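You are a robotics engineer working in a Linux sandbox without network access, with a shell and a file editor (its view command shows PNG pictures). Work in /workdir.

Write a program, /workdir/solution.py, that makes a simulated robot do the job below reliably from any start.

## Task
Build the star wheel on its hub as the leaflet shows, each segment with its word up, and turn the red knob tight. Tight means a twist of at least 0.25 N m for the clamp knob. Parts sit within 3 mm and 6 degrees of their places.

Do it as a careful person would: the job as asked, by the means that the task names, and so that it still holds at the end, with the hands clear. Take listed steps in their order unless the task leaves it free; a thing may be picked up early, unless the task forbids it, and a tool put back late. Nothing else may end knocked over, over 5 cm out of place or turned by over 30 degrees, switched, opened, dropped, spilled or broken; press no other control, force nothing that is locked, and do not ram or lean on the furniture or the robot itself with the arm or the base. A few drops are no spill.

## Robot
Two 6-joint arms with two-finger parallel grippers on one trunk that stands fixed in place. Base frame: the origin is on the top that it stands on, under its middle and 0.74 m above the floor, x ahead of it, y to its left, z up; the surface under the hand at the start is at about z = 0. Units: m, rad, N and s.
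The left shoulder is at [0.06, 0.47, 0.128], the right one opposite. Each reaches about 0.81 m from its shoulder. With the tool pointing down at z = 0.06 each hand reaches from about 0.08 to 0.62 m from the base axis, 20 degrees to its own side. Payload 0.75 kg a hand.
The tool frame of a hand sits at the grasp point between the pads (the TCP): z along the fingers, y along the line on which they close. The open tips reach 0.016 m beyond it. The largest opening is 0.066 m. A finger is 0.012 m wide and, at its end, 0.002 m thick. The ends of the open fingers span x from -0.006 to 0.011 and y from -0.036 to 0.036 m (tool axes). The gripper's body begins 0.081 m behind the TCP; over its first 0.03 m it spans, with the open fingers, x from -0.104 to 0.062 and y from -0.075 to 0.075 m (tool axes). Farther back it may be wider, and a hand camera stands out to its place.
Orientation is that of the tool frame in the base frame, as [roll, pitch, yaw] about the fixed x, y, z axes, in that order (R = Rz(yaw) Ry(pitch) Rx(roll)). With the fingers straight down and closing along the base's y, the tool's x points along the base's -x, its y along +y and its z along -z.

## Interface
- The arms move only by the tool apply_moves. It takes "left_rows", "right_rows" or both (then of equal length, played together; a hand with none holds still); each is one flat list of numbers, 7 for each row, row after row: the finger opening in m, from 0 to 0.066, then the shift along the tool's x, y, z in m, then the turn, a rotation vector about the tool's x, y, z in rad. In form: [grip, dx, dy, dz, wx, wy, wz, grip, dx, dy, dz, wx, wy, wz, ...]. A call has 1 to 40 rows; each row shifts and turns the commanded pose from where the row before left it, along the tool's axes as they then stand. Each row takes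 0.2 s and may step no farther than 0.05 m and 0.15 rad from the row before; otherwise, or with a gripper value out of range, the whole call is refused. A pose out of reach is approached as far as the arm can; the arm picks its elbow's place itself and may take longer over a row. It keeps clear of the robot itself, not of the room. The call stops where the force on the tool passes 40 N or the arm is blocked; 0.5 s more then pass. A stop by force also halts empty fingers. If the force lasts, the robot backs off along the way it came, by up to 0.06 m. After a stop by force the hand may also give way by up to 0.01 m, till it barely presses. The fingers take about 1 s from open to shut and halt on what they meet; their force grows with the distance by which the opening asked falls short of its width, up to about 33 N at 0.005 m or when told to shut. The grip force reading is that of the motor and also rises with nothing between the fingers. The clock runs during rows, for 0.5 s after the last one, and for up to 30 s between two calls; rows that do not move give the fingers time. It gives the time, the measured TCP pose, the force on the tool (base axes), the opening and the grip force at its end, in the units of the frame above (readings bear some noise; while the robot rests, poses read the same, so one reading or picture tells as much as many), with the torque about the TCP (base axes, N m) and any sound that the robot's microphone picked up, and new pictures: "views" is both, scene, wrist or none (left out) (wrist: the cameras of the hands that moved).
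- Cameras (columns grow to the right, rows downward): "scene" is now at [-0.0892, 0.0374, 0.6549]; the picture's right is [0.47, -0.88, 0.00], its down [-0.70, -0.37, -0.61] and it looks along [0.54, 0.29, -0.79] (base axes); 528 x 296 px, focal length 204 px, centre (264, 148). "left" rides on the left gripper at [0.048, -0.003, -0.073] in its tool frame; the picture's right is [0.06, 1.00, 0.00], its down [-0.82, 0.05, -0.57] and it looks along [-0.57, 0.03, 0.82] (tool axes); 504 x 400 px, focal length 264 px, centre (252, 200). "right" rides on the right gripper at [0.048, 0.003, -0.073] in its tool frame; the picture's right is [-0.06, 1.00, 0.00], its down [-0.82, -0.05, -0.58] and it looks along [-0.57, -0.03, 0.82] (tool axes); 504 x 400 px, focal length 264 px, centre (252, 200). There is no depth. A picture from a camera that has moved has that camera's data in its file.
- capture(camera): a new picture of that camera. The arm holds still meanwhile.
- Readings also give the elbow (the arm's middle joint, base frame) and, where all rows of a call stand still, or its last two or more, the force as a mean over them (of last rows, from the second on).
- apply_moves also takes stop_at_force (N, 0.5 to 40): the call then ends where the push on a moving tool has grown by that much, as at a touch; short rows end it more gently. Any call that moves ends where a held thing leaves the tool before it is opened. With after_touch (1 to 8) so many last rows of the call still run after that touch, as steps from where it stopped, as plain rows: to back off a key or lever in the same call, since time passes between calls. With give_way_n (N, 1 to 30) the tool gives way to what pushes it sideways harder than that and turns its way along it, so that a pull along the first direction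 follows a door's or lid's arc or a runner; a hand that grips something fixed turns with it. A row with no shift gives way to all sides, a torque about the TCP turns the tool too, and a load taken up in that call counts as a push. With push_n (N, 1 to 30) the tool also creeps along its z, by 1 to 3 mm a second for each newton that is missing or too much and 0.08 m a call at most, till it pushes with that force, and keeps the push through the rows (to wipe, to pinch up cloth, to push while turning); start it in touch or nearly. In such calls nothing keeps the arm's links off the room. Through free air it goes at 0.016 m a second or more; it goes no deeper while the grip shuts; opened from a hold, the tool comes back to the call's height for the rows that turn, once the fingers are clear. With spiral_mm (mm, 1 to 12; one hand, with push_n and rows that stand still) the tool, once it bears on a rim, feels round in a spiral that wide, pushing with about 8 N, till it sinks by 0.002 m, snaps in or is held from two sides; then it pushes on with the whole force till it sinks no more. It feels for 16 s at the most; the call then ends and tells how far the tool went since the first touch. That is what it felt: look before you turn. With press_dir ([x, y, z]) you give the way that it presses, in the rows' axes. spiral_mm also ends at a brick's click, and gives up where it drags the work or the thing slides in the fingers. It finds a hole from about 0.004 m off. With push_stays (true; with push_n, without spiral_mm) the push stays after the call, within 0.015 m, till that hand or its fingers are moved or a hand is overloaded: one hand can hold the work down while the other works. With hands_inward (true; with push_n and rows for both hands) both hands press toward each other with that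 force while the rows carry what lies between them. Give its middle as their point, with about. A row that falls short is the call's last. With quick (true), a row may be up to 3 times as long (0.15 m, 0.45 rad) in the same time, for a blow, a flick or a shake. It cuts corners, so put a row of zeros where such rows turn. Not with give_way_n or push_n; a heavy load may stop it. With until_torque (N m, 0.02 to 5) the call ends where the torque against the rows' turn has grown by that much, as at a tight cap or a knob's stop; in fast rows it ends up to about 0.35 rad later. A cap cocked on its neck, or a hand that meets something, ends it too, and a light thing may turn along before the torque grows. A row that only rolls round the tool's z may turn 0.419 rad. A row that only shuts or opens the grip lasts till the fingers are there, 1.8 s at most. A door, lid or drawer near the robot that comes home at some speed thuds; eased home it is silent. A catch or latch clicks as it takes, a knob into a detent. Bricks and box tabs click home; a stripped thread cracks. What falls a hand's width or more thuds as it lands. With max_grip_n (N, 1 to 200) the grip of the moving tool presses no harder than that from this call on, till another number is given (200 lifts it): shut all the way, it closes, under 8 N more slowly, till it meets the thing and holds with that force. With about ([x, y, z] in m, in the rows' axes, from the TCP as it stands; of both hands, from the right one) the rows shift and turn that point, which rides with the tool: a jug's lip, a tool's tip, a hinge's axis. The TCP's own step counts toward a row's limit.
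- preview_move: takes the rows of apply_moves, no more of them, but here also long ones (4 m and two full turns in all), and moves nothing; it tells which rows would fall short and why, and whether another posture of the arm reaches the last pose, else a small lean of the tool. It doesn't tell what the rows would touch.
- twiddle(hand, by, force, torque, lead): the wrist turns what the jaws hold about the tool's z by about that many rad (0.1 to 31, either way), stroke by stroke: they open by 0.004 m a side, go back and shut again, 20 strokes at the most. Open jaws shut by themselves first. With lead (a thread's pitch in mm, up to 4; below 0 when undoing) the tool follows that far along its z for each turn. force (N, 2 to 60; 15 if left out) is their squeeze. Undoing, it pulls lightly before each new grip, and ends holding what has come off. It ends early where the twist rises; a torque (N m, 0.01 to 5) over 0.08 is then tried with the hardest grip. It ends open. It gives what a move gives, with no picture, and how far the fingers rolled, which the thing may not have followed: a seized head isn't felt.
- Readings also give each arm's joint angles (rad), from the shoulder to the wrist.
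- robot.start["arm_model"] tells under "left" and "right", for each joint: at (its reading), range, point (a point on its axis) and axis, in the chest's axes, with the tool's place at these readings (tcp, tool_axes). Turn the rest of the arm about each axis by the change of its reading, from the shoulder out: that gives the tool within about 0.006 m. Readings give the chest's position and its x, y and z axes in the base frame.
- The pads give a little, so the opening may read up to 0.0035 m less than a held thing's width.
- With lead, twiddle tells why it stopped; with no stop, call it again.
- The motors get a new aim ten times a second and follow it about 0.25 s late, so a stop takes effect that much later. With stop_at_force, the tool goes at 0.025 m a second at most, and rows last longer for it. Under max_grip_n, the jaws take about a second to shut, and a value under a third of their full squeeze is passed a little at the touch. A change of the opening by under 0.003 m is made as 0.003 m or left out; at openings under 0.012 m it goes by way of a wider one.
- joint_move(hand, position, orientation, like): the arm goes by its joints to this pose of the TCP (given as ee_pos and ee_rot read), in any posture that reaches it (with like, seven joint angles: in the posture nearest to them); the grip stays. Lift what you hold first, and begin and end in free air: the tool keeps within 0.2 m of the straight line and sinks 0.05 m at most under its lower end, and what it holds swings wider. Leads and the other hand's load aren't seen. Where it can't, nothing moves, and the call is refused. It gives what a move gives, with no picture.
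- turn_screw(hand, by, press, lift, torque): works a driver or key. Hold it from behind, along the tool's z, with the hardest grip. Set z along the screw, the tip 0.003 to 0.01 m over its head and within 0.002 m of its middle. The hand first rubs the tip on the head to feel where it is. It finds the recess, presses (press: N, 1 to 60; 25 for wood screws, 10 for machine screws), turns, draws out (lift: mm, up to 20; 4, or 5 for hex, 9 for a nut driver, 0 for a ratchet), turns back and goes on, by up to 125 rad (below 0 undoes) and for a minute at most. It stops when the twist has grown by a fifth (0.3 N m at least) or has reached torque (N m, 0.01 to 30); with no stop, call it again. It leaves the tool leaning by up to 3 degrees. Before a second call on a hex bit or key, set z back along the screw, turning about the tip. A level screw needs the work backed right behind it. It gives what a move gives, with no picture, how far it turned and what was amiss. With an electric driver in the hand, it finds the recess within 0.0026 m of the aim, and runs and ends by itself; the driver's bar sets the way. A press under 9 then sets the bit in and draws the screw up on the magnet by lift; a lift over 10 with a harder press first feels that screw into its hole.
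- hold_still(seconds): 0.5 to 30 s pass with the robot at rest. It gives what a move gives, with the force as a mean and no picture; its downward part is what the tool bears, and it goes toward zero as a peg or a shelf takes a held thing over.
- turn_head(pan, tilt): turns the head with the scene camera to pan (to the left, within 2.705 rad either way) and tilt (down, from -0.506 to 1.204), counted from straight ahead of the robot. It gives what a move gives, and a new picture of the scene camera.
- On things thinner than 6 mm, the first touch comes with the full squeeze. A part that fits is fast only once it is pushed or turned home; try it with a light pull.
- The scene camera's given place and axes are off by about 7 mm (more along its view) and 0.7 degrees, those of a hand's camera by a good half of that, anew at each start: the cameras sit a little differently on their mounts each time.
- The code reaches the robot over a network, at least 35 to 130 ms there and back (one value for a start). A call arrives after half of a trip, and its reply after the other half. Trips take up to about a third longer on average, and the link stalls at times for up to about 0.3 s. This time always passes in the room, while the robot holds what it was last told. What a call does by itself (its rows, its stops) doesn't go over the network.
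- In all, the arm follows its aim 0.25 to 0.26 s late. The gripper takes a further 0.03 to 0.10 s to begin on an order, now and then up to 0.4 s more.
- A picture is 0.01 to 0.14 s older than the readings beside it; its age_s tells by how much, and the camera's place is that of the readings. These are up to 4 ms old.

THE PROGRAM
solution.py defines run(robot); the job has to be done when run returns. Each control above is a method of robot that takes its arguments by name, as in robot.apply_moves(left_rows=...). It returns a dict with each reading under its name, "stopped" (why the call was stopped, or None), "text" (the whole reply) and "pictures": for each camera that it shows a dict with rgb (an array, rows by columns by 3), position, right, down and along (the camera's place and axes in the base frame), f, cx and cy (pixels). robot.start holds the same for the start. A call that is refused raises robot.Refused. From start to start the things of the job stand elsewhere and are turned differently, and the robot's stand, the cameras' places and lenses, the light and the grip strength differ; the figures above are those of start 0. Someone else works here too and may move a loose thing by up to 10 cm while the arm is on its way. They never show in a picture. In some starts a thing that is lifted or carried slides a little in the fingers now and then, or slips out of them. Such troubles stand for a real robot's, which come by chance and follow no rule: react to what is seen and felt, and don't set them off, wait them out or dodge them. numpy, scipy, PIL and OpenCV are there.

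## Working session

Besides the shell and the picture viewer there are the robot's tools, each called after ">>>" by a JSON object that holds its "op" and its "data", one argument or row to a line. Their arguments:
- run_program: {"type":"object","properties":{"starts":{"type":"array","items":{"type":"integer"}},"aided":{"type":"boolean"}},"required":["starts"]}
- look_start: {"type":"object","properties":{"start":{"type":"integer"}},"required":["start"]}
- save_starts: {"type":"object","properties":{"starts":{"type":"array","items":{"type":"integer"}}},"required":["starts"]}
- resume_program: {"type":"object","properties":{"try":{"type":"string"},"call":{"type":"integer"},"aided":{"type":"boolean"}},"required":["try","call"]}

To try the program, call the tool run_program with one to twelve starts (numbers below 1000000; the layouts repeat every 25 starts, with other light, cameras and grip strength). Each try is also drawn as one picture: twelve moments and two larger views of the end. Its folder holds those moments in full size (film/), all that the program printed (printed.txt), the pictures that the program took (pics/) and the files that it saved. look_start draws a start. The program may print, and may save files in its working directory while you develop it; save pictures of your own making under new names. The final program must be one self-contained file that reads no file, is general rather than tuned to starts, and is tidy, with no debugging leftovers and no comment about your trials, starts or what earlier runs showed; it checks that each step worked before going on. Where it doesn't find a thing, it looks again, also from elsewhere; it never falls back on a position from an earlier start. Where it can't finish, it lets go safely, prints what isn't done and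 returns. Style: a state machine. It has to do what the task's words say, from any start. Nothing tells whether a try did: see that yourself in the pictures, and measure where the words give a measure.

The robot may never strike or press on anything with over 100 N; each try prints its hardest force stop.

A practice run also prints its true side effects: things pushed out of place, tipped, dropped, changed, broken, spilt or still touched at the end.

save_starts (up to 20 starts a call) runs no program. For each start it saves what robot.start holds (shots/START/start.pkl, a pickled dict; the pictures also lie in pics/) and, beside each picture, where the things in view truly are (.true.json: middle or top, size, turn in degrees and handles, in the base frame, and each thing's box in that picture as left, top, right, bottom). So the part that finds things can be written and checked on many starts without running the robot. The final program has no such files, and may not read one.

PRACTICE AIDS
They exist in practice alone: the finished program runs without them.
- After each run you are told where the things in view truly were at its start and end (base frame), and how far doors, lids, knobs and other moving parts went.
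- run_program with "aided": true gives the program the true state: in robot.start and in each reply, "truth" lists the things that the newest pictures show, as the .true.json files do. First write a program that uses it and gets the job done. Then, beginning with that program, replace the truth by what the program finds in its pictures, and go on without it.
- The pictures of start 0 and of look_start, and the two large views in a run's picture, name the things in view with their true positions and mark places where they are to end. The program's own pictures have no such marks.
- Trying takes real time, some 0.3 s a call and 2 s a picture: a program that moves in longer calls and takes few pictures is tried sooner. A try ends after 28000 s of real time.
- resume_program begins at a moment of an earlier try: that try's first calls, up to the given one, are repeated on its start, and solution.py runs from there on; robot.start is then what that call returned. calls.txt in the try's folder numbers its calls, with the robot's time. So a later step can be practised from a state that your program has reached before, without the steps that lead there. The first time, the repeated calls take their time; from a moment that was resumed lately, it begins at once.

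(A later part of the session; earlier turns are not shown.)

```bash
cd /workdir && cat src/70_hand.py && cat src/45_room.py
```

```text
# ---------------------------------------------------------------- going places, looking and holding

class Hand:
    """The left hand in the room, with what it holds.  Looking for a fallen part, it stays above headroom.
    An aim is the place in the hand camera's picture at which a thing is to show, and its cost."""
    AIMS = ((0, -0.47, 0.0), (0, -0.3, 0.05), (0.5, -0.47, 0.15), (-0.5, -0.47, 0.15), (0, 0.1, 0.2), (0, 0.4, 0.3))
    ROUGH_AIMS, SLANTING_AIMS = AIMS[1::3], AIMS[4:5]
    TURNS, PITCHES = (0, 0.4, -0.4, 0.9, -0.9, 1.6, -1.6, 2.4, -2.4), (0, 0.25, -0.25, 0.5, -0.5, -0.8)
    FARTHER = (0, 0.035, 0.07, 0.11)

    def __init__(self, arm, bench, room):
        self.arm, self.bench, self.room, self.survey = arm, bench, room, arm.survey
        self.kind = self.load = self.grip = None
        self.headroom = 0.0

    def holds(self):
        return self.kind is not None and self.arm.grip == 0 and abs(self.arm.width - self.grip.width) < 0.007

    def take(self, kind, grip):
        self.arm.set_grip(0.0)
        if abs(self.arm.width - grip.width) > 0.005:
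            raise Trouble("the fingers didn't close on the part")
        self.kind, self.grip, self.load = kind, grip, inverse(grip.tool)
        if kind == "spacer" and self.load[2, 2] > 0:
            self.load = flipped(kind, self.load)

    def release(self, opening):
        self.kind = None
        self.arm.set_grip(opening)

    def put_down_here(self):
        """Lowers what the hand still holds till it touches, and lets go."""
        if self.holds():
            height = heights_of(self.kind, self.arm.tool @ self.load).min()
            self.shift(moved(self.arm.tool, dz=-height), 0.004, stop_at_force=10)
        self.release(min(OPEN, self.arm.width + 0.012))

    def check_load(self, view):
        """The jaws' opening tells whether the part is still held, and the picture how it sits."""
        if not self.holds():
            raise Trouble("the part is no longer in the hand")
        if self.kind != "hub":
            self.measure_load(view)

    def carried(self, T):
        return [] if self.kind is None else [(self.kind, T @ self.load)]

    def gap(self, q, bodies=None, opening=None, floor=True, loaded=True):
        bodies = self.bench.bodies() if bodies is None else bodies
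        load = apply(self.load, body_points(self.kind)) if self.kind and loaded else None
        return self.room.clearance(q + self.survey.joint_errors(q), opening or self.arm.width, bodies, load, floor)

    def fits(self, T, margin, **options):
        q = self.survey.joints(T)
        return q is not None and self.gap(q, **options) > margin

    def straight(self, start, goal, step=0.015):
        """Joint angles along a straight move of the tool; None if some are out of reach."""
        turn, shift = rot_vector(start[:3, :3].T @ goal[:3, :3]), goal[:3, 3] - start[:3, 3]
        n = int(max(length(shift) / step, length(turn) / 0.1)) + 1
        path = [self.survey.joints(pose(start[:3, :3] @ rot_matrix(t * turn), start[:3, 3] + t * shift))
                for t in np.arange(1, n + 1) / n]
        return None if any(q is None for q in path) else path

    def shift(self, goal, step=0.015, **options):
        """A straight move.  Returns why it stopped short, or None."""
        path = self.straight(self.arm.tool, goal, step)
        if path is None:
            raise Trouble("a place is out of reach")
        return self.arm.follow(path, **options)

    def detours(self, q):
        """Ways out into the open from the joint angles q."""
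        T = self.survey.tool(q)
        lifted = [self.survey.joints(moved(T, dz=dz)) for dz in (0.1, 0.05, 0.02) if T[2, 3] + dz < 0.25]
        lifted = [p for p in lifted if p is not None][:2]
        home = np.array([np.clip(q[0], 0.3, 0.9), -0.15, 1.75, 0, 1.55, q[5]])
        return [[q], [q, home], [q] + lifted[:1] + [home]] + [[q, p] for p in lifted]

    def tip_height(self, q):
        return apply(self.survey.tool(q), PINCH)[2]

    def route(self, goal):
        """A way that keeps clear of what is known, and that doesn't dip down on what may have been moved."""
        start, bodies = self.arm.q, self.bench.bodies()
        ends = [self.gap(q, bodies) - 0.003 for q in (start, goal)]
        lowest = min(self.tip_height(start), self.tip_height(goal), max(SAFE_HEIGHT, self.headroom)) - 0.01
        routes = [np.array(a + b[::-1]) for a in self.detours(start) for b in self.detours(goal) if ends[1] > -0.003]
        routes.sort(key=lambda route: length(np.diff(route, axis=0) * (2, 2, 2, 1, 1, 0.5)).sum())
        for wanted, route in itertools.product((0.02, 0.008), routes):
            steps = np.vstack([line(a, b, int(np.abs((b - a) * (2, 2, 2, 1, 1, 0.7)).max() / 0.06) + 1)
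                               for a, b in zip(route, route[1:])])[1:]
            margins = np.min([end + 1.5 * wanted * np.abs(steps - q).max(1) for end, q in zip(ends, (start, goal))], 0)
            if all(self.tip_height(q) > lowest and self.gap(q, bodies) > min(margin, wanted)
                   for q, margin in zip(steps, margins)):
                return list(route[1:])
        return None

    def lift(self, dz):
        """Goes straight up, by as much of dz as the arm has room for.  Returns why it stopped short, or None."""
        alone = {"bodies": [], "floor": False, "loaded": False}
        least = min(self.gap(self.arm.q, **alone), 0) - 0.003
        goals = (moved(self.arm.tool, dz=share * dz) for share in (1, 0.7, 0.45, 0.25) if dz > 0)
        goal = next((T for T in goals if self.straight(self.arm.tool, T) and self.fits(T, least, **alone)), None)
        return None if goal is None else self.shift(goal, 0.011)

    def rise(self, height):
        self.lift(height - self.tip_height(self.arm.q))

    def go(self, T):
        self.travel(self.survey.joints(T))

    def travel(self, goal):
        route = None if goal is None else self.route(goal)
        if route is None:
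            raise Trouble("no free way to a place")
        stop = self.arm.follow(route + [goal], 0.7 if self.kind else 1.0)
        if stop:
            raise Trouble(f"a move ended early: {stop}")

    def viewpoint(self, thing, like, aims, also):
        """A tool pose, turned much like the given one, from which the hand camera sees a thing well, and also some
        bodies that are given in its frame.  If its place is known only roughly, it leaves room round it."""
        view, mount, bench = View(self.arm.robot.start["pictures"]["left"]), self.survey.mount(), self.bench
        self.arm.mask_fingers(view)
        T, others, members = bench.place(thing), bench.bodies(thing), bench.members(thing)
        kind, place = next((body for body in also if body[0] == "knob"), members[0])
        target, nearest = middle(kind, T @ place), 0.11 + 0.055 * (not thing.measured) + EXTENT[kind]
        choices = sorted(itertools.product(self.TURNS, self.PITCHES, self.FARTHER, aims),
                         key=lambda c: 0.5 * abs(c[0]) + abs(c[1]) + 4 * c[2] + c[3][2])
        best = (np.inf, None)
        for turn, pitch, farther, (u, v, cost) in choices:
            cost += 0.5 * abs(turn) + abs(pitch) + 4 * farther
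            if cost > best[0] - 0.1:
                break
            R = rot_z(turn) @ like[:3, :3] @ rot_y(pitch)
            sight = mount[:3, :3] @ (u, v, 1) / length((u, v, 1))
            tool = pose(R, target - R @ (mount[:3, 3] + sight * (nearest + farther)))
            if apply(tool, PINCH)[2] > self.headroom and self.fits(tool, 0.022):
                view.camera, hiding = tool @ mount, others + self.carried(tool)
                cost += sum(3 * (1 - bench.visible_share(view, group, T, hiding)) for group in (members, also) if group)
                best = min(best, (cost, tool), key=lambda choice: choice[0])
        if best[1] is None:
            raise Trouble("no place to look from")
        return best[1]

    def look_at(self, thing, like, aims=AIMS, also=()):
        """Goes to look at a thing, and measures it.  Returns whether it was found, and the picture."""
        self.go(self.viewpoint(thing, like, aims, list(also)))
        view = self.arm.look()
        return self.bench.observe(view, thing, self.carried(self.arm.tool)), view

    def measure_load(self, view):
        """Measures how the held part sits between the fingers, in which it may have slid."""
        mount, members, pinch = self.survey.mount(), [(self.kind, IDENTITY)], pose(p=PINCH)
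        doubt = adjoint(inverse(self.load) @ pinch)
        doubt = doubt @ spread((0.002, 0.001, 0.002), (0.04, 0.06, 0.03)) @ doubt.T
        best = view.fit(members, inverse(mount) @ self.load, doubt)
        for slide in np.random.default_rng(0).normal(size=(40, 6)) * (0.003, 0, 0.003, 0.1, 0.25, 0.08):
            if best.share > 0.85:
                break
            guess = inverse(mount) @ pinch @ from_step(slide) @ inverse(pinch) @ self.load
            fit = view.fit(members, view.fit(members, guess, 25 * doubt, reach=16).T, doubt)
            if fit.hits * fit.share > 1.2 * best.hits * best.share:
                best = fit
        if best.share >= 0.6:
            self.load = mount @ best.T


# ---------------------------------------------------------------- keeping clear

OPEN, SAFE_HEIGHT = 0.066, 0.125
OTHER_SIDE, OTHER_SIDE_HEIGHT = -0.08, 0.04
PINCH = np.array([0.004, 0.0, 0.016])
HAND_BALLS = np.array(
    [(x, y, -0.095, 0.014) for x in (-0.01, 0.01) for y in np.linspace(-0.061, 0.061, 7)]
    + [(x, y, z, 0.018) for x, z in ((-0.088, -0.118), (-0.066, -0.13)) for y in (-0.017, 0.017)]
    + [(0.052, 0, -0.079, 0.011), (0.03, 0, -0.09, 0.012), (-0.035, 0, -0.125, 0.02), (0, 0, -0.125, 0.032),
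       (0, 0, -0.165, 0.036), (0, 0, -0.205, 0.04)])
FINGER_POINTS, FINE_FINGER_POINTS = (
    np.array([(x, y, PINCH[2] - h) for h in heights for x in (-0.0005 - 0.34 * h, 0.004, 0.0086 + 0.27 * h)
              for y in (0.09 * h, 0.002 + 0.33 * h)])
    for heights in ((0, 0.005, 0.01, 0.018, 0.028, 0.04, 0.055, 0.07), np.arange(0, 0.07, 0.0025)))
ROBOT_FEET = [Rods(0.112, 0, 0.02, 0, 0, [SHOULDER[:2]]), Rods(0.08, 0, 0.08, 0, 0, [SHOULDER[:2]]),
              Rods(0.06, 0, 0.17, 0, 0, [SHOULDER[:2]]), Rods(0.05, 0, 0.02, 0, 0), Rods(0.03, 0, 1.0, 0, 0)]

# The robot's controller keeps these points of the hand so far from the arm's own base.
GUARD_POINTS = np.array([(0, 0.03, -0.055), (0, -0.03, -0.055)])
GUARDS = [(Rods(0, 0, 0.03, 0, 0, [SHOULDER[:2]]), 0.158), (Rods(0, 0, 0.178, 0, 0, [SHOULDER[:2]]), 0.068)]


def finger_points(opening, points=FINGER_POINTS):
    side = points + (0, opening / 2, 0)
    return np.vstack([side, side * (1, -1, 1)])


@functools.lru_cache(None)
def body_points(kind):
    """Points round the outside of a thing."""
    found = []
    for solid in SOLIDS[kind]:
        ring = solid.outline[::4] if isinstance(solid, Prism) else arc(solid.radius, 0, 2 * PI, 12, solid.centres[0])
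        found += [at_height(ring, solid.z0), at_height(ring, solid.z1)]
    return np.vstack(found)


def heights_of(kind, T):
    return apply(T, body_points(kind))[:, 2]


class Room:
    """The wall, the leaflet, the robot's own feet and the bodies on the table."""

    def __init__(self):
        self.wall = self.leaflet = None
        self.doubt, self.guard = 0.02, 0.0

    def furniture_distance(self, points):
        distance = -apply(inverse(self.wall), points)[..., 1]
        if self.leaflet is not None:
            x, y, z = np.moveaxis(apply(inverse(self.leaflet), points), -1, 0)
            ahead = (z * LEAFLET_RUN - x * LEAFLET_HEIGHT) / np.hypot(LEAFLET_RUN, LEAFLET_HEIGHT)
            outside = np.stack([ahead, np.abs(y) - LEAFLET_WIDTH / 2, z - LEAFLET_HEIGHT], -1)
            distance = np.minimum(distance, length(np.maximum(outside, 0)) + np.minimum(outside.max(-1), 0))
        return distance - self.doubt

    def distance(self, points, bodies=()):
        found = [self.furniture_distance(points)] + [solid.distance(points) for solid in ROBOT_FEET]
        for kind, T in bodies:
            if length(points - middle(kind, T)).min() < EXTENT[kind] + 0.07:
                local = apply(inverse(T), points)
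                found += [solid.distance(local) for solid in SOLIDS[kind]]
        return np.min(found, 0)

    def clearance(self, q, opening, bodies=(), load=None, floor=True):
        """The least gap between the arm at its true joint angles q and the room.  load: points that ride along.
        The elbow strays much less than the hand, so its gap counts fourfold."""
        T, places, axes = chain(q)
        tips = finger_points(opening) if load is None else np.vstack([finger_points(opening), load])
        points = apply(T, np.vstack([HAND_BALLS[:, :3], tips]))
        radii = np.pad(HAND_BALLS[:, 3], (0, len(tips)))
        gaps = self.distance(points, bodies) - radii
        heights = points[:, 2] - radii - OTHER_SIDE_HEIGHT * (points[:, 1] < OTHER_SIDE)
        lowest = heights[:None if floor else len(HAND_BALLS)].min()
        corner, sideways = arm_corner(q), 0.04 * axes[1]
        elbow_points = np.array([p + side * sideways for p in (corner, places[2]) for side in (1, -1)])
        elbow = self.furniture_distance(elbow_points) - 0.022
        forearm = self.furniture_distance(line(places[2], places[3], 5)) - 0.04
        upper_arm = length(points[:len(HAND_BALLS), None] - line(SHOULDER, corner, 8)) - HAND_BALLS[:, 3:] - 0.035
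        guarded = min(foot.distance(apply(T, GUARD_POINTS)).min() - radius for foot, radius in GUARDS)
        return min(gaps.min(), lowest, 4 * elbow.min(), forearm.min(), upper_arm.min(), guarded - self.guard)


def hand_pose(point, yaw, pitch=0.0, roll=0.0):
    """The tool's pose with its fingertips at a point: pointing down, then leant about its y and x."""
    R = rot_z(yaw) @ DOWN @ rot_y(pitch) @ rot_x(roll)
    return pose(R, np.array(point) - R @ PINCH)
```

```bash
cd /workdir && cat src/80_job.py && cat src/65_scene.py
```

```text
# ---------------------------------------------------------------- the job

State = enum.Enum("State", "PREPARE CHOOSE SEARCH INSPECT CALIBRATE REACH GRASP DRAG PARK INSERT VERIFY "
                           "SCREW TIGHTEN FINISH RECOVER GIVE_UP DONE")
REST = np.array([0.0, -0.55, 1.45, 0.0, 1.9, 0.0])
FALLEN_HEIGHT = 0.155
TIGHT, ENOUGH = 0.4, 0.32
NAMES = {"hub": "hub", "green": "green segment", "spacer": "spacer", "white": "white segment", "knob": "knob"}


class Job:
    """The state machine.  Each state has a method of its name, which returns the next state."""
    MOST_STEPS, MOST_TROUBLES, MOST_SEARCHES = 300, 25, 8

    def __init__(self, robot):
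        self.robot, self.survey, self.room = robot, Survey(), Room()
        self.arm, self.bench = Arm(robot, self.survey), Bench(self.survey)
        self.scene, self.hand = Scene(self.arm, self.bench, self.room), Hand(self.arm, self.bench, self.room)
        self.planner = Planner(self.hand)
        self.views = self.searches = self.troubles = 0
        self.calibrated, self.tight, self.twist = False, False, 0.0
        self.empty_spots, self.suspects, self.free_twists = [], [], []
        self.move = self.next_place = self.origin = self.released = self.knob = None

    def run(self):
        state = State.PREPARE
        for step in itertools.count():
            if state is State.DONE:
                return
            if step > self.MOST_STEPS or self.troubles > self.MOST_TROUBLES:
                state = State.GIVE_UP
            try:
                state = getattr(self, state.name.lower())()
            except Exception as trouble:
                print(f"{state.name}: {trouble}")
                self.troubles += 1
                state = State.RECOVER

    def prepare(self):
        """Takes both arms out of the scene camera's way and finds the furniture."""
        if self.robot.start["right_ee_pos"][1] > -0.35:
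            self.robot.joint_move(hand="right", position=[0.3, -0.47, 0.25], orientation=[PI, 0.0, PI])
        self.robot.turn_head(pan=0.5, tilt=0.92)
        self.scene.find_furniture(self.scene.look())
        self.hand.travel(REST)
        self.scene.find_furniture(self.scene.look())
        return State.CHOOSE

    def choose(self):
        bench, planner = self.bench, self.planner
        kind = bench.next_kind()
        if self.room.wall is None:
            return State.PREPARE
        if any(not thing.measured for thing in bench.things):
            return State.PARK if self.hand.kind else State.INSPECT
        if not self.missing():
            self.searches, self.hand.headroom, self.suspects, self.empty_spots = 0, 0.0, [], []
        elif self.searches < self.MOST_SEARCHES:
            return State.SEARCH
        if self.hand.kind:
            due = self.hand.kind == kind and self.next_place is None and bench.hub
            return State.INSERT if due and planner.slot_for_load() is not None else State.PARK
        self.hand.headroom = 0.0
        if bench.hub is None:
            return State.GIVE_UP
        if not self.calibrated:
            return State.CALIBRATE
        if self.released:
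            return State.VERIFY
        if kind is None:
            return State.FINISH if self.tight else State.SCREW
        self.move = planner.next_move(kind)
        return State.REACH if self.move.thing else State.GIVE_UP

    # ------------------------------------------------------------ finding things

    def missing(self):
        lacking = {kind: self.bench.count_missing(kind) - (kind == self.hand.kind) for kind in NEEDED}
        if self.released:
            lacking[self.released[0]] -= 1
        return {kind: count for kind, count in lacking.items() if count > 0}

    def search(self):
        """Looks for missing things: by the scene camera, and by turns from above with the hand camera."""
        self.searches += 1
        if self.searches % 4 == 0:
            self.empty_spots.clear()
        self.hand.rise(SAFE_HEIGHT)
        self.hand.travel(REST)
        if self.note_spots(self.scene.look()):
            return State.CHOOSE
        if self.hand.kind:
            return State.PARK
        for turn, bearing in itertools.product((0, 2.4, -2.4), (-0.2, -0.7, -1.2)):
            tool = hand_pose((*(SHOULDER[:2] + polar(0.3, bearing)), 0.22), bearing + turn, 0.15)
            if self.hand.fits(tool, 0.022):
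                self.hand.go(tool)
                if self.note_spots(self.arm.look()):
                    break
        return State.CHOOSE

    def note_spots(self, view):
        known = len(self.bench.things)
        kinds = ["hub"] if self.bench.seated and "hub" in self.missing() else list(self.missing())
        for kind, xy in self.scene.spots(view, kinds, self.suspects):
            ruled_out = any(kind == other and length(xy - spot) < 0.025 for other, spot in self.empty_spots)
            if kind in self.missing() and not ruled_out:
                self.bench.add_spot(kind, xy)
        return len(self.bench.things) > known

    def study(self, thing, slanting=False):
        """Measures a thing and those round it, each time from another side, which also calibrates the arm."""
        self.views += 1
        yaw = heading(self.bench.centre(thing) - SHOULDER) + (-1, 0, 1)[self.views % 3] * (1.9 if slanting else 1.3)
        like = hand_pose((0, 0, 0), yaw, 0.25 * (self.views % 2) * (not slanting))
        aims = Hand.SLANTING_AIMS if slanting else Hand.AIMS if thing.measured else Hand.ROUGH_AIMS
        found, view = self.hand.look_at(thing, like, aims)
        for other in self.bench.things:
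            if other is not thing:
                self.bench.observe(view, other, self.hand.carried(self.arm.tool))
        return found, view

    def in_doubt(self, thing):
        """A single thing that was lost and turns up at the same place may lie a little tilted."""
        return not thing.measured or (len(self.bench.members(thing)) == 1 and self.bench.recognise(thing))

    def inspect(self):
        """Measures a thing that is known only roughly, upright or not, or forgets it if it isn't there."""
        bench = self.bench
        thing = min((thing for thing in bench.things if not thing.measured),
                    key=lambda thing: (thing.kind != "green", -bench.centre(thing)[1]))
        xy, views = bench.centre(thing)[:2], []
        try:
            while self.in_doubt(thing) and len(views) < 5:
                views.append(self.study(thing, slanting=len(views) >= 2)[1])
            if self.in_doubt(thing) and len(bench.members(thing)) == 1:
                for view in views:
                    view.camera = self.survey.tool(view.joints) @ self.survey.mount()
                T = Finder(thing.kind, views[1:], bench.bodies(thing)).locate(xy)
                if T is not None:
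                    bench.set_place(thing, T)
                    for view in views:
                        bench.read_word(view, thing)
        finally:
            if not thing.measured or bench.is_double(thing):
                bench.things.remove(thing)
                self.empty_spots.append((thing.kind, xy))
        if thing in bench.things:
            bench.recognise(thing)
            if bench.hub and bench.slot_of(thing) is not None:
                self.released = (thing.kind, bench.slot_of(thing))
                bench.things.remove(thing)
        return State.CHOOSE

    def calibrate(self):
        """Looks at the hub from more sides, till the hand camera's seat is known well."""
        for count in range(8):
            if count >= 3 and np.diag(self.survey.covariance)[12:15].max() < 0.0008 ** 2:
                break
            if self.study(self.bench.hub)[0] is False:
                return self.lose(self.bench.hub)
        self.hand.travel(REST)
        self.scene.align(self.scene.look())
        self.calibrated = True
        return State.CHOOSE

    def lose(self, *things):
        for thing in things:
            print(f"The {NAMES[thing.kind]} is no longer where it was.")
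            self.suspects.append((thing.kind, self.bench.centre(thing)[:2]))
            self.hand.headroom = max(self.hand.headroom, heights_of(thing.kind, self.bench.place(thing)).max() + 0.03)
            self.bench.lose(thing)
        self.hand.rise(SAFE_HEIGHT)
        return State.CHOOSE

    def suspect_fall(self, kind, xy):
        """A part may lie anywhere round a point now, also on top of the hub."""
        self.suspects += [(kind, xy)] + [(kind, self.bench.centre(hub)[:2]) for hub in self.bench.of_kind("hub")]
        self.hand.headroom = FALLEN_HEIGHT

    # ------------------------------------------------------------ carrying things

    def reach(self):
        """Brings the fingers just above a thing, and measures it anew on the way."""
        (_, thing, grip, _), arm, bench, hand = self.move, self.arm, self.bench, self.hand
        thing.tried.append(grip)
        arm.grip, planned = OPEN, bench.place(thing)
        if hand.look_at(thing, grip.on(planned))[0] is False:
            return self.lose(thing)
        vanished = [other for other in self.scene.vanished() if not other.overlooked]
        if vanished:
            return self.lose(*vanished)
        T = bench.place(thing)
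        if abs(T[2, 2] - planned[2, 2]) > 0.1 or not self.planner.can_take_where_it_is(thing, grip, 0.002):
            return State.CHOOSE
        above = min(heights_of(thing.kind, T).max() - apply(grip.on(T), finger_points(grip.opening))[:, 2].min(), 0.04)
        arm.grip = grip.opening
        hovers = [grip.on(T, above + back) for back in (0.028, 0.04, 0.01)]
        hand.go(max(hovers, key=lambda tool: hand.fits(tool, 0.003)))
        hand.shift(grip.on(T, above + 0.006), 0.008)
        if bench.observe(arm.look(), thing, least=0.1) is False:
            return self.lose(thing)
        if length(to_step(inverse(grip.on(T)) @ grip.on(bench.place(thing))) / (1, 1, 1, 50, 50, 50)) > 0.005:
            hand.rise(SAFE_HEIGHT)
            return State.CHOOSE
        arm.settle(grip.on(bench.place(thing), above + 0.004), within=0.001)
        return State.GRASP if grip.width else State.DRAG

    def grasp(self):
        (_, thing, grip, place), arm, hand = self.move, self.arm, self.hand
        tool = grip.on(self.bench.place(thing))
        if hand.shift(tool, 0.004, stop_at_force=15):
            raise Trouble("the fingers met something on their way down")
        arm.settle(tool, within=0.0012, tries=3)
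        hand.take(thing.kind, grip)
        self.next_place, self.origin = place, self.bench.place(thing) if thing.askew is None else place
        self.bench.things.remove(thing)
        stop = hand.lift(next((dz for dz in (0.045, 0.07, 0.095) if hand.fits(moved(arm.tool, dz=dz), 0.007)), 0.045))
        if stop:
            raise Trouble(f"lifting ended early: {stop}")
        hand.check_load(arm.look())
        return State.CHOOSE

    def drag(self):
        """Slides a thing to where the hand can take it."""
        (_, thing, grip, place), arm, hand = self.move, self.arm, self.hand
        hand.shift(grip.on(self.bench.place(thing)), 0.002, stop_at_force=10)
        thing.askew, thing.measured, thing.fetched = None, False, True
        self.bench.renew(thing, upright_under(thing.kind, place))
        stop = hand.shift(arm.tool, bearing=8) or hand.shift(grip.on(place), 0.008, bearing=8)
        arm.relax()
        if stop or hand.lift(0.045):
            raise Trouble("dragging was stopped")
        return State.CHOOSE

    def park(self):
        """Puts down what the hand holds, where it can be taken better.  If it can't be set down upright, it is
        set down leaning that way, and looked at again."""
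        hand, kind = self.hand, self.hand.kind
        near = self.origin if self.next_place is None else self.next_place
        place, tool = self.planner.place_for_load(near, self.scene.strange_places(hand.carried(self.arm.tool)))
        upright, xy = disorder(kind, place) < 0.02, middle(kind, place)[:2]
        hand.go(moved(tool, dz=0.04))
        hand.check_load(self.arm.look())
        tool = over(kind, hand.load, tool, xy)
        hand.shift(moved(tool, dz=0.006), 0.008, stop_at_force=12)
        hand.shift(tool, 0.003, stop_at_force=8)
        hand.release(hand.grip.opening if upright else OPEN)
        self.next_place = None
        thing = self.bench.add(kind, place) if upright else self.bench.add_spot(kind, xy)
        thing.measured, thing.fetched = upright, True
        hand.lift(0.05)
        return State.CHOOSE

    # ------------------------------------------------------------ putting parts on the hub

    def insert(self):
        bench, hand, kind = self.bench, self.hand, self.hand.kind
        fitting = Fitting(hand, self.planner.slot_for_load())
        found, view = hand.look_at(bench.hub, fitting.tool(0.1))
        hand.check_load(view)
        if found is False:
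            return self.lose(bench.hub)
        fitting.slot = self.planner.slot_for_load()
        if fitting.slot is None:
            return State.PARK
        hand.go(fitting.tool(ENTRY[kind] + HOVER))
        for offset in Fitting.OFFSETS:
            hand.shift(fitting.tool(ENTRY[kind] + 0.006), 0.008)
            view = self.arm.look()
            hand.check_load(view)
            if bench.observe(view, bench.hub, hand.carried(self.arm.tool), least=0.1) is False:
                return self.lose(bench.hub)
            if not fitting.is_near():
                hand.rise(SAFE_HEIGHT)
                return State.CHOOSE
            self.released = (kind, fitting.slot)
            if fitting.enter(offset):
                fitting.slide_down()
                hand.release(min(OPEN, self.arm.width + SLACK[kind]))
                hand.rise(SAFE_HEIGHT)
                return State.VERIFY
        self.next_place = self.origin
        raise Trouble(f"the {NAMES[kind]} doesn't go onto the hub")

    def verify(self):
        """Checks that the part that was let go sits in its place, and presses it down if it hangs on the pins."""
        bench, (kind, slot) = self.bench, self.released
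        self.arm.grip = OPEN
        bench.renew(bench.hub)
        part = [(kind, slot_pose(slot, RELEASE[kind]))]
        for turn in (0, 0.8, -0.8):
            bench.seated.append(self.released)
            try:
                found, view = self.hand.look_at(bench.hub, pose(rot_z(turn)) @ self.arm.tool, also=part)
            finally:
                bench.seated.pop()
            if not (found or bench.observe(view, bench.hub)):
                continue
            seen = bench.height_on_hub(view, kind, KNOB_TURNS if kind == "knob" else [slot])
            if seen and (kind == "knob" or seen[0] < SEAT[kind] + 0.002):
                bench.seated.append(self.released)
                self.released = None
                return State.CHOOSE
            if seen:
                self.troubles += 1
                Fitting(self.hand, slot).press_home(kind, seen[0])
                return State.CHOOSE
        vanished = self.scene.vanished() if found is False else []
        if vanished:
            return self.lose(*vanished)
        print(f"The {NAMES[kind]} isn't on the hub.")
        self.suspect_fall(kind, bench.centre(bench.hub)[:2])
        self.troubles += 1
        self.released = None
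        return State.CHOOSE

    # ------------------------------------------------------------ the knob

    def measure_knob(self):
        """The knob's height and slot on the thread; None if the hub or the knob isn't seen."""
        knob = [("knob", slot_pose(0, KNOB_START))]
        for turn in (0, 0.8, -0.8):
            yaw = heading(self.bench.centre(self.bench.hub) - SHOULDER) + turn
            self.bench.renew(self.bench.hub)
            found, view = self.hand.look_at(self.bench.hub, hand_pose((0, 0, 0), yaw), also=knob)
            seen = found and self.bench.height_on_hub(view, "knob", KNOB_TURNS)
            if seen:
                return seen
        if not found:
            self.lose(self.bench.hub)
        else:
            self.bench.seated.pop()
            self.suspect_fall("knob", self.bench.centre(self.bench.hub)[:2])
        return None

    def screw(self):
        """Turns the knob down its thread, stroke by stroke, till the twist rises."""
        bench, seen = self.bench, self.measure_knob()
        if seen is None:
            return State.CHOOSE
        self.knob, planned = KnobTurner(self.hand, *seen), bench.centre(bench.hub)
        self.knob.hover()
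        if bench.observe(self.arm.look(), bench.hub, least=0.1) is False and not bench.hub.overlooked:
            return self.lose(bench.hub)
        if length(bench.centre(bench.hub) - planned) > 0.006:
            return State.CHOOSE
        self.knob.descend()
        for _ in range(KnobTurner.MOST_STROKES):
            self.knob.grasp()
            stopped = self.knob.stroke()
            twist = None if stopped else self.arm.twist()
            if stopped or twist > self.friction() + 0.2:
                return State.TIGHTEN
            self.free_twists.append(twist)
        raise Trouble("the knob doesn't get tight")

    def friction(self):
        """What the wrist's own friction adds to the twist."""
        return float(np.clip(np.median(self.free_twists), 0, 0.2)) if self.free_twists else 0.08

    def tighten(self):
        """Bears down, so that the hub stays put on the mat, and turns on in small steps."""
        self.knob.grasp()
        twists = []
        for _ in range(30):
            self.arm.roll(0.04)
            twists.append(self.arm.twist() - self.friction())
            if twists[-1] > TIGHT or (len(twists) > 5 and min(twists[-5:]) > ENOUGH):
                self.tight, self.twist = True, twists[-1]
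                break
        self.knob.let_go()
        self.hand.rise(SAFE_HEIGHT + 0.01)
        self.troubles += not self.tight
        return State.CHOOSE

    def finish(self):
        """Checks that the knob is down on the wheel, and takes the hand away."""
        seen = self.measure_knob()
        if seen is None:
            return State.CHOOSE
        if seen[0] > SEAT["knob"] + 0.002:
            self.tight = False
            raise Trouble("the knob isn't down on the wheel")
        self.hand.travel(REST)
        print(f"The star wheel is built and its knob is tight ({self.twist:.2f} N m).")
        return State.DONE

    # ------------------------------------------------------------ when things go wrong

    def recover(self):
        """Finds out whether the hand still holds its part, and takes it up into the open."""
        arm, hand = self.arm, self.hand
        if "out of reach" in arm.reply["text"]:
            self.room.guard = min(self.room.guard + 0.005, 0.02)
        arm.read(self.robot.hold_still(seconds=1.0))
        arm.relax()
        if hand.holds():
            self.released = None
        elif arm.grip == 0:
            if hand.kind:
                self.suspect_fall(hand.kind, middle(hand.kind, arm.tool @ hand.load)[:2])
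            self.next_place = None
            hand.release(min(OPEN, max(arm.width + 0.01, 0.03)))
        hand.rise(max(SAFE_HEIGHT, hand.headroom))
        if hand.kind is None:
            arm.set_grip(OPEN)
        return State.CHOOSE

    def give_up(self):
        """Puts down what is held, takes the hand away and tells what isn't done."""
        steps = [self.park] * self.hand.holds() + [self.hand.put_down_here, lambda: self.hand.rise(SAFE_HEIGHT),
                                                   lambda: self.hand.travel(REST)]
        for step in steps if self.room.wall is not None else ():
            try:
                step()
            except Exception as trouble:
                print(f"GIVE_UP: {trouble}")
        for kind in SEAT:
            if self.bench.count_seated(kind) < NEEDED[kind]:
                print(f"Not done: {NEEDED[kind] - self.bench.count_seated(kind)} x {NAMES[kind]} not on the hub.")
        if not self.tight:
            print("Not done: the knob isn't tight.")
        return State.DONE


def run(robot):
    Job(robot).run()


# ---------------------------------------------------------------- the scene camera

class Scene:
    """The head's camera: it shows the furniture, and roughly where things are."""
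    CUBE = np.array(list(itertools.product((-1, 1), repeat=3)))

    def __init__(self, arm, bench, room):
        self.arm, self.bench, self.room, self.fix = arm, bench, room, IDENTITY

    def look(self):
        view = View(self.arm.robot.capture(camera="scene")["pictures"]["scene"])
        view.camera = self.fix @ view.camera
        (T, places, _), corner = chain(self.arm.q), arm_corner(self.arm.q)
        links = ((SHOULDER * (1, 1, 0.3), SHOULDER, 0.05), (SHOULDER, corner, 0.022), (corner, places[2], 0.033),
                 (places[2], places[3], 0.033))
        for a, b, radius in links:
            view.cover(np.vstack([a + radius * self.CUBE, b + radius * self.CUBE]), 2)
        view.cover(apply(T, np.vstack([HAND_BALLS[:, :3], finger_points(OPEN)])), 10)
        return view

    def find_furniture(self, view):
        plan = Plan(view, 0.0)
        self.room.wall = plan.wall()
        self.room.leaflet = plan.leaflet(self.room.wall)

    def align(self, view):
        """Corrects the camera's given pose by the things that the hand has measured."""
        bodies, pivot = self.bench.bodies(), pose(p=self.bench.centre(self.bench.hub))
        turned = [pivot @ flat(0, 0, yaw) @ inverse(pivot) for yaw in np.linspace(-0.08, 0.08, 9)]
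        guess = inverse(view.camera) @ view.sweep(bodies, turned, 0.05, 0.003)[1]
        about_camera, about_waist = adjoint(inverse(guess)), adjoint(pose(p=SHOULDER))[:, 5]
        doubt = about_camera @ spread(0.008, 0.012) @ about_camera.T + 0.025 ** 2 * np.outer(about_waist, about_waist)
        fit = view.fit(bodies, guess, doubt, reach=7)
        if fit.share > 0.6:
            self.fix, view.camera = inverse(view.camera @ fit.T) @ self.fix, inverse(fit.T)
            self.find_furniture(view)
            self.room.doubt = 0.006

    def vanished(self):
        """The things at whose places the bare mat shows."""
        view, things = self.look(), self.bench.things
        plan, eye = Plan(view, 0.0), view.camera[:3, 3]
        rays = [self.bench.centre(thing) - eye for thing in things]
        cells = [length(plan.xy - (eye - ray * eye[2] / ray[2])[:2]) < 0.012 for ray in rays]
        return [thing for thing, near in zip(things, cells) if plan.mat[near].sum() > 0.8 * near.sum()]

    def strange_places(self, carried):
        """Points of the table at which the picture shows neither the mat nor a measured thing."""
        view, bench = self.look(), self.bench
        for kind, T in [body for thing in bench.things if thing.measured for body in bench.bodies_of(thing)] + carried:
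            view.cover(apply(T, body_points(kind)), 3)
        plan = Plan(view, 0.0)
        return plan.xy[plan.opened(plan.valid & ~plan.mat, 5) > 0]

    def on_table(self, xy):
        points = np.dstack([xy, np.zeros(xy.shape[:2])])
        ahead = self.room.leaflet is None or apply(inverse(self.room.leaflet), points)[..., 0] < -0.003
        return ahead & (apply(inverse(self.room.wall), points)[..., 1] < 0) & (xy[..., 0] > -0.02) \
            & (length(xy - SHOULDER[:2]) > 0.115) & (length(xy - (0, SHOULDER[1])) > 0.14) & (length(xy) > 0.07)

    def spots(self, view, kinds, suspects):
        """Places where a picture shows an unknown thing of one of these kinds, the likeliest first.
        Places where one is suspected rank among them."""
        for kind, T in self.bench.bodies():
            view.cover(apply(T, body_points(kind)), 2)
        found = [(0.3, kind, xy) for kind, xy in suspects]
        for kind in kinds:
            parts = {part for part, _ in self.bench.seated if kind == "hub"}
            height = max([SPOT_HEIGHT[kind]] + [min(SEAT[part], 0.05) + 0.01 for part in parts])
            patches = Plan(view, height).spots(kind, parts | {kind}, self.on_table)
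            if kind in dict(suspects):
                patches += Plan(view, 0.0).odd_patches(self.on_table)
            for score, xy in patches:
                found.append((score - 2.5 * max(length(xy - SHOULDER[:2]) - 0.5, 0) - 0.5 * (xy[1] < -0.1), kind, xy))
        return [(kind, xy) for _, kind, xy in sorted(found, key=lambda spot: -spot[0])]
```

```bash
cd /workdir && ls runs/043_start8002 runs/043_start8002/pics | head -60; cat src/9*.py
```

```text
runs/043_start8002:
calls.txt
film
film.png
pics
printed.txt
solution.py

runs/043_start8002/pics:
000_left.json
000_left.png
000_right.json
000_right.png
000_scene.json
000_scene.png
001_scene.json
001_scene.png
002_scene.json
002_scene.png
004_scene.json
004_scene.png
006_scene.json
006_scene.png
008_left.json
008_left.png
011_left.json
011_left.png
014_left.json
014_left.png
016_left.json
016_left.png
019_left.json
019_left.png
022_left.json
022_left.png
024_left.json
024_left.png
027_left.json
027_left.png
030_left.json
030_left.png
037_left.json
037_left.png
039_left.json
039_left.png
042_left.json
042_left.png
049_left.json
049_left.png
051_left.json
051_left.png
054_left.json
054_left.png
061_left.json
061_left.png
063_left.json
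063_left.png
066_left.json
066_left.png
073_left.json

import pickle, time
np.set_printoptions(precision=4, suppress=True, linewidth=200)
LOG = []
class Logged:
    def __init__(s, robot): s._r = robot; s.start = robot.start; s.Refused = robot.Refused; LOG.append(('start', {}, robot.start))
    def __getattr__(s, name):
        f = getattr(s._r, name)
        def g(**kw):
            r = f(**kw); LOG.append((name, kw, r)); return r
        return g
def kind_of(n):
    for k,v in(('green star','green'),('white star','white'),('spacer','spacer'),('wheel hub','hub'),('clamp','knob')):
        if k in n: return v
def truepose(t):
    k=kind_of(t['name']);y=np.radians(t['yaw']-(0 if k=='knob' else 90));off={'green':.0411,'white':.0411,'spacer':.0306}.get(k,0)
    return flat(t['centre'][0]-off*np.cos(y),t['centre'][1]-off*np.sin(y),y,t['foot_top_z'][0])
def extra(r): return [l for l in r['text'].split('\n') if not l.startswith(('clock','left_','right_','chest','head','left joints allow','right joints allow','taken','stops so'))]
def latest_truth():
    for n,kw,r in LOG[::-1]:
        if r.get('truth'): return [(kind_of(t['name']),t['centre'],t['yaw'],t['tilt']) for t in r['truth'] if kind_of(t['name'])]
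    return []
import builtins, copy
TRACE=open('trace.txt','w');BRIEF=[];FAILS=[];FINDS=[]
def print(*a):
    builtins.print(*a,file=TRACE,flush=True)
    s=' '.join(map(str,a))
    if not s.startswith((' ','[')): BRIEF.append(f'{len(LOG)}: {s[:95]}')
def trace(job):
    for st in State:
        name=st.name.lower()
        if hasattr(job,name):
            def g(f=getattr(job,name),st=st):
                t0=time.process_time();n0=len(LOG)
                try:
                    r=f();return r
                except Exception as e:
                    if not isinstance(e,Trouble):
                        import traceback;print('BUG',traceback.format_exc()[-600:])
                    raise
                finally:
                    if st is not State.CHOOSE or time.process_time()-t0>1.5:
                        x=''
                        if st.name in ('GRASP','DRAG'): x=f'{job.move.thing.kind} askew {None if job.move.thing.askew is None else job.move.thing.askew[2].round(3)} cost {job.move.cost:.2f} fetch {job.move.place is not None} w {job.arm.width} slide {None if job.hand.kind is None else (to_step(job.hand.grip.tool@job.hand.load)*1000).round(0)}'
                        if st in (State.INSPECT,State.SEARCH): x=' '.join((t.kind[0].upper() if t.measured else t.kind[0])+'*'*(t.askew is not None) for t in job.bench.things)
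                        if st is State.CALIBRATE: x=f'{(np.sqrt(np.diag(job.survey.covariance)[12:15])*1000).round(1)} {(job.survey.errors*1000).round(0)} doubt {job.room.doubt}'
                        print(f"[{n0}] t={job.arm.reply['clock']:.0f} cpu={time.process_time()-t0:.1f} {st.name} {x}")
            setattr(job,name,g)
    observe=job.bench.observe
    def watched(view,thing,*a,**k):
        S,B=job.survey,job.bench
        snap=(len(LOG)-1,S.errors.copy(),list(S.places),list(S.sightings),S.covariance.copy(),[dict(vars(t),tried=[]) for t in B.things],list(B.seated),B.things.index(thing),view.joints,view.free,a,k)
        r=observe(view,thing,*a,**k)
        if r is False: FAILS.append(snap);print('    observe failed',len(FAILS)-1,len(LOG)-1,thing.kind,snap[5][snap[7]]['measured'])
        return r
    job.bench.observe=watched
    locate=Finder.locate
    def spy(self,xy):
        T=locate(self,xy);FINDS.append((self.kind,[(v.picture_index,v.camera,v.free) for v in self.views],self.bodies,xy,T));return T
    Finder.locate=spy
    look=job.arm.look
    def look2():
        v=look();v.picture_index=len(LOG)-1;return v
    job.arm.look=look2
HEALTH=collections.Counter()
def health(job):
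    def wrap(owner,name,after):
        f=getattr(owner,name)
        def g(*a,**k):
            r=f(*a,**k);after(r,*a,**k);return r
        setattr(owner,name,g)
    def count(key,cond=True):
        if cond: HEALTH[key]+=1;print('    health',key,len(LOG)-1)
    wrap(Fitting,'enter',lambda r,s,o: count('reenter-'+s.kind,not r))
    wrap(Fitting,'press_home',lambda r,s,k,z: count('press'))
    wrap(Scene,'align',lambda r,s,v: (count('unaligned',s.room.doubt>0.01),count('noleaflet',s.room.leaflet is None)))
    wrap(Bench,'recognise',lambda r,s,t: count('overlooked-'+t.kind,t.overlooked))
    wrap(Bench,'height_on_hub',lambda r,s,v,k,sl: (count('unseen-'+k,r is None),print('    seen',k,r)))
    wrap(Finder,'locate',lambda r,s,xy: count('finder-'+s.kind+('' if r is not None else '-none')))
    wrap(Hand,'shift',lambda r,s,*a,**k: count('stop',bool(r) and 'left the tool' not in r))
    wrap(Arm,'twist',lambda r,s: print('    twist',round(r,2),s.force))
    wrap(Arm,'settle',lambda r,s,*a,**k: count('unsettled',not r and 'tries' not in k))
    wrap(Bench,'is_double',lambda r,s,t: count('double',r))
DROP_RATE=0.0
def saboteur(job):
    rng=np.random.default_rng(int(abs(job.robot.start['pictures']['scene']['position'][0])*1e6)%100000+SEED)
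    insert=job.insert;done=set()
    def g():
        hand,arm,bench=job.hand,job.arm,job.bench
        key=len(bench.seated)
        if key not in done and hand.kind in DROP_KINDS:
            done.add(key)
            if rng.random()<DROP_RATE:
                for _ in range(200):
                    a,b=middle(hand.kind,job.origin)[:2],bench.centre(bench.hub)[:2]
                    xy=a+(b-a)*rng.uniform(0,1.0)+rng.normal(size=2)*0.015
                    T=over(hand.kind,hand.load,hand_pose((0,0,0),rng.uniform(-PI,PI),rng.normal()*0.5,rng.normal()*0.25),xy)
                    T=moved(T,dz=rng.uniform(0.05,0.17))
                    if hand.fits(T,0.022) and xy[1]>0.03: break
                hand.go(T);w=arm.width
                print('DROP',hand.kind,middle(hand.kind,T@hand.load).round(3))
                arm.set_grip(min(OPEN,w+0.012));arm.set_grip(0.0)
                raise Trouble('dropped on purpose')
        return insert()
    job.insert=g
    next_move=job.planner.next_move;shifted=set()
    def h(kind):
        key=len(job.bench.seated)
        if key in HUB_AT and key not in shifted:
            shifted.add(key);xy=job.bench.centre(job.bench.hub)[:2]+polar(0.09,rng.uniform(0,7))
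            m=job.planner.fetching_plan(job.bench.hub,shunned=[('hub',flat(*xy,0))]);print('HUB MOVE',key,m.cost,m.thing and m.place[:2,3])
            if m.thing: return m
        return next_move(kind)
    job.planner.next_move=h
SEATED=[("green",k) for k in range(3)];HUB_AT=();SEED=11;DROP_KINDS=SEAT
def run(robot):
    resumed='left' not in robot.start['pictures'] or 'scene' not in robot.start['pictures']
    start=robot.start
    if resumed:
        start=dict(robot.hold_still(seconds=0.5));start['pictures']={c:robot.capture(camera=c)['pictures'][c] for c in('left','scene')}
    robot=Logged(robot);robot.start=start;job=Job(robot);job.bench.seated+=SEATED*resumed;saboteur(job);trace(job);health(job)
    try: job.run()
    finally:
        for i,(n,kw,r) in enumerate(LOG):
            e=[l for l in extra(r) if l and n!='start' and 'torque grew' not in l and 'changed by as much' not in l]
            if e: print('  note',i,n,e)
        builtins.print('\n'.join(BRIEF[:4]+BRIEF[4:][-3:]),dict(HEALTH,nofit=len(FAILS),empty=len(job.empty_spots)))
        pickle.dump(LOG,open('log.pkl','wb'))
        pickle.dump(FAILS,open('fails.pkl','wb'));pickle.dump(FINDS,open('finds.pkl','wb'))
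        pickle.dump((job.survey.errors,job.survey.places,job.bench.seated),open('state.pkl','wb'))
```

View /workdir/runs/043_start8002/film.png

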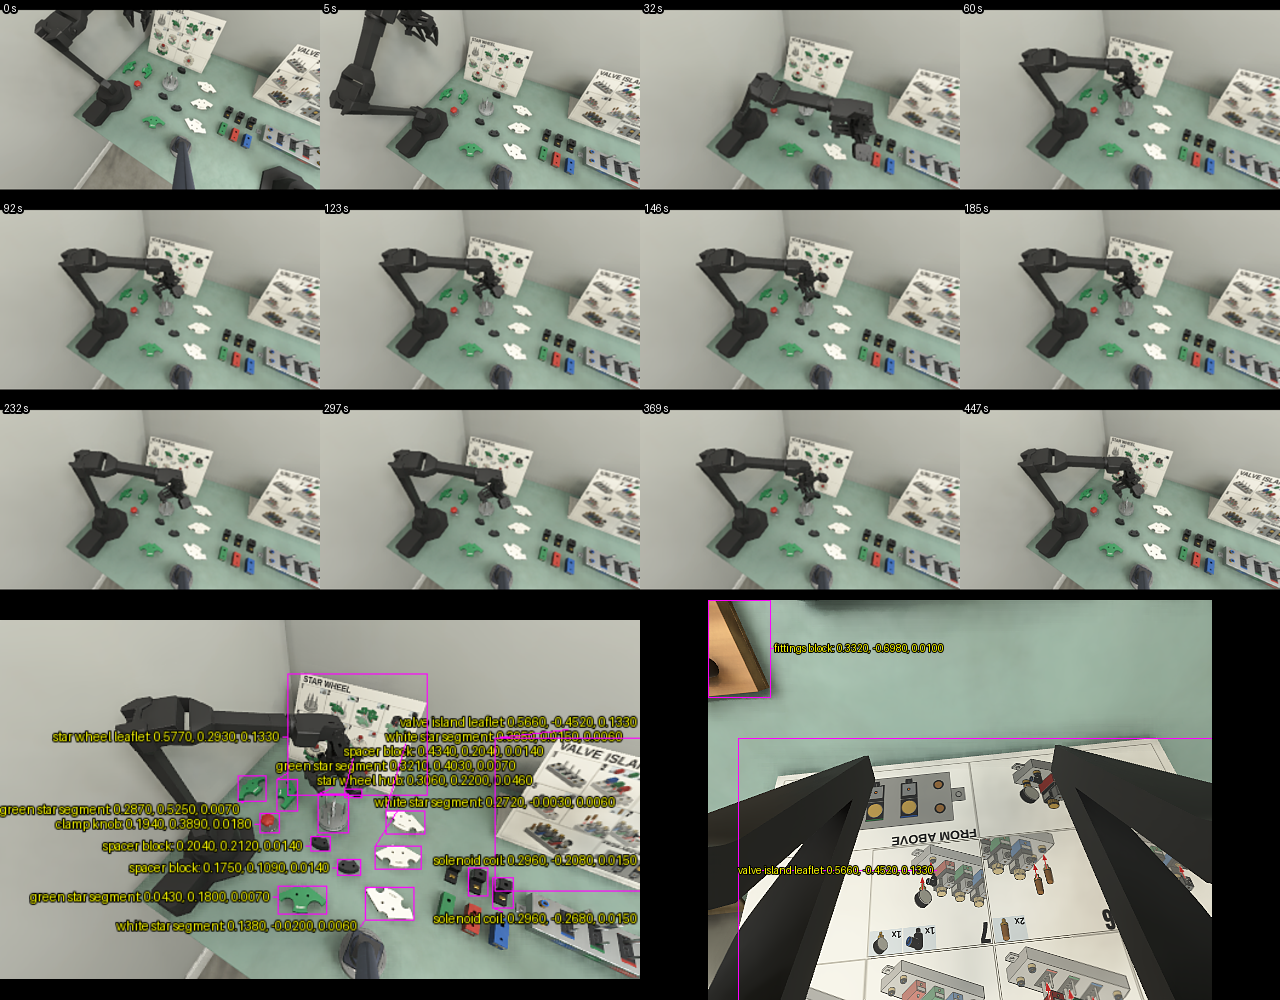

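```bash
cd /workdir && cat runs/043_start8002/pics/037_left.json; cat runs/043_start8002/pics/042_left.json;  cat runs/043_start8002/pics/024_left.json; cat runs/043_start8002/pics/027_left.json; cat runs/043_start8002/pics/030_left.json
```

```text
{"position": [0.2652, 0.2599, 0.2065], "right": [0.6422, 0.7665, 0.0066], "down": [0.6307, -0.5333, 0.5637], "along": [0.4356, -0.3579, -0.8259], "f": 263.5, "cx": 252.0, "cy": 200.0, "age_s": 0.036}{"position": [0.3316, 0.2721, 0.2059], "right": [0.9114, -0.4114, -0.0131], "down": [-0.3316, -0.7526, 0.569], "along": [-0.2439, -0.5142, -0.8222], "f": 263.5, "cx": 252.0, "cy": 200.0, "age_s": 0.035}{"position": [0.2996, 0.2281, 0.221], "right": [0.6471, 0.7622, 0.0167], "down": [0.7103, -0.6108, 0.3499], "along": [0.277, -0.2146, -0.9366], "f": 263.5, "cx": 252.0, "cy": 200.0, "age_s": 0.026}{"position": [0.256, 0.1917, 0.2078], "right": [-0.5618, 0.8273, 0.0077], "down": [0.6777, 0.4548, 0.5779], "along": [0.4745, 0.3299, -0.8161], "f": 263.5, "cx": 252.0, "cy": 200.0, "age_s": 0.024}{"position": [0.3102, 0.2314, 0.2121], "right": [0.9103, -0.4138, 0.0079], "down": [-0.3914, -0.8545, 0.3416], "along": [-0.1345, -0.3141, -0.9398], "f": 263.5, "cx": 252.0, "cy": 200.0, "age_s": 0.033}
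```

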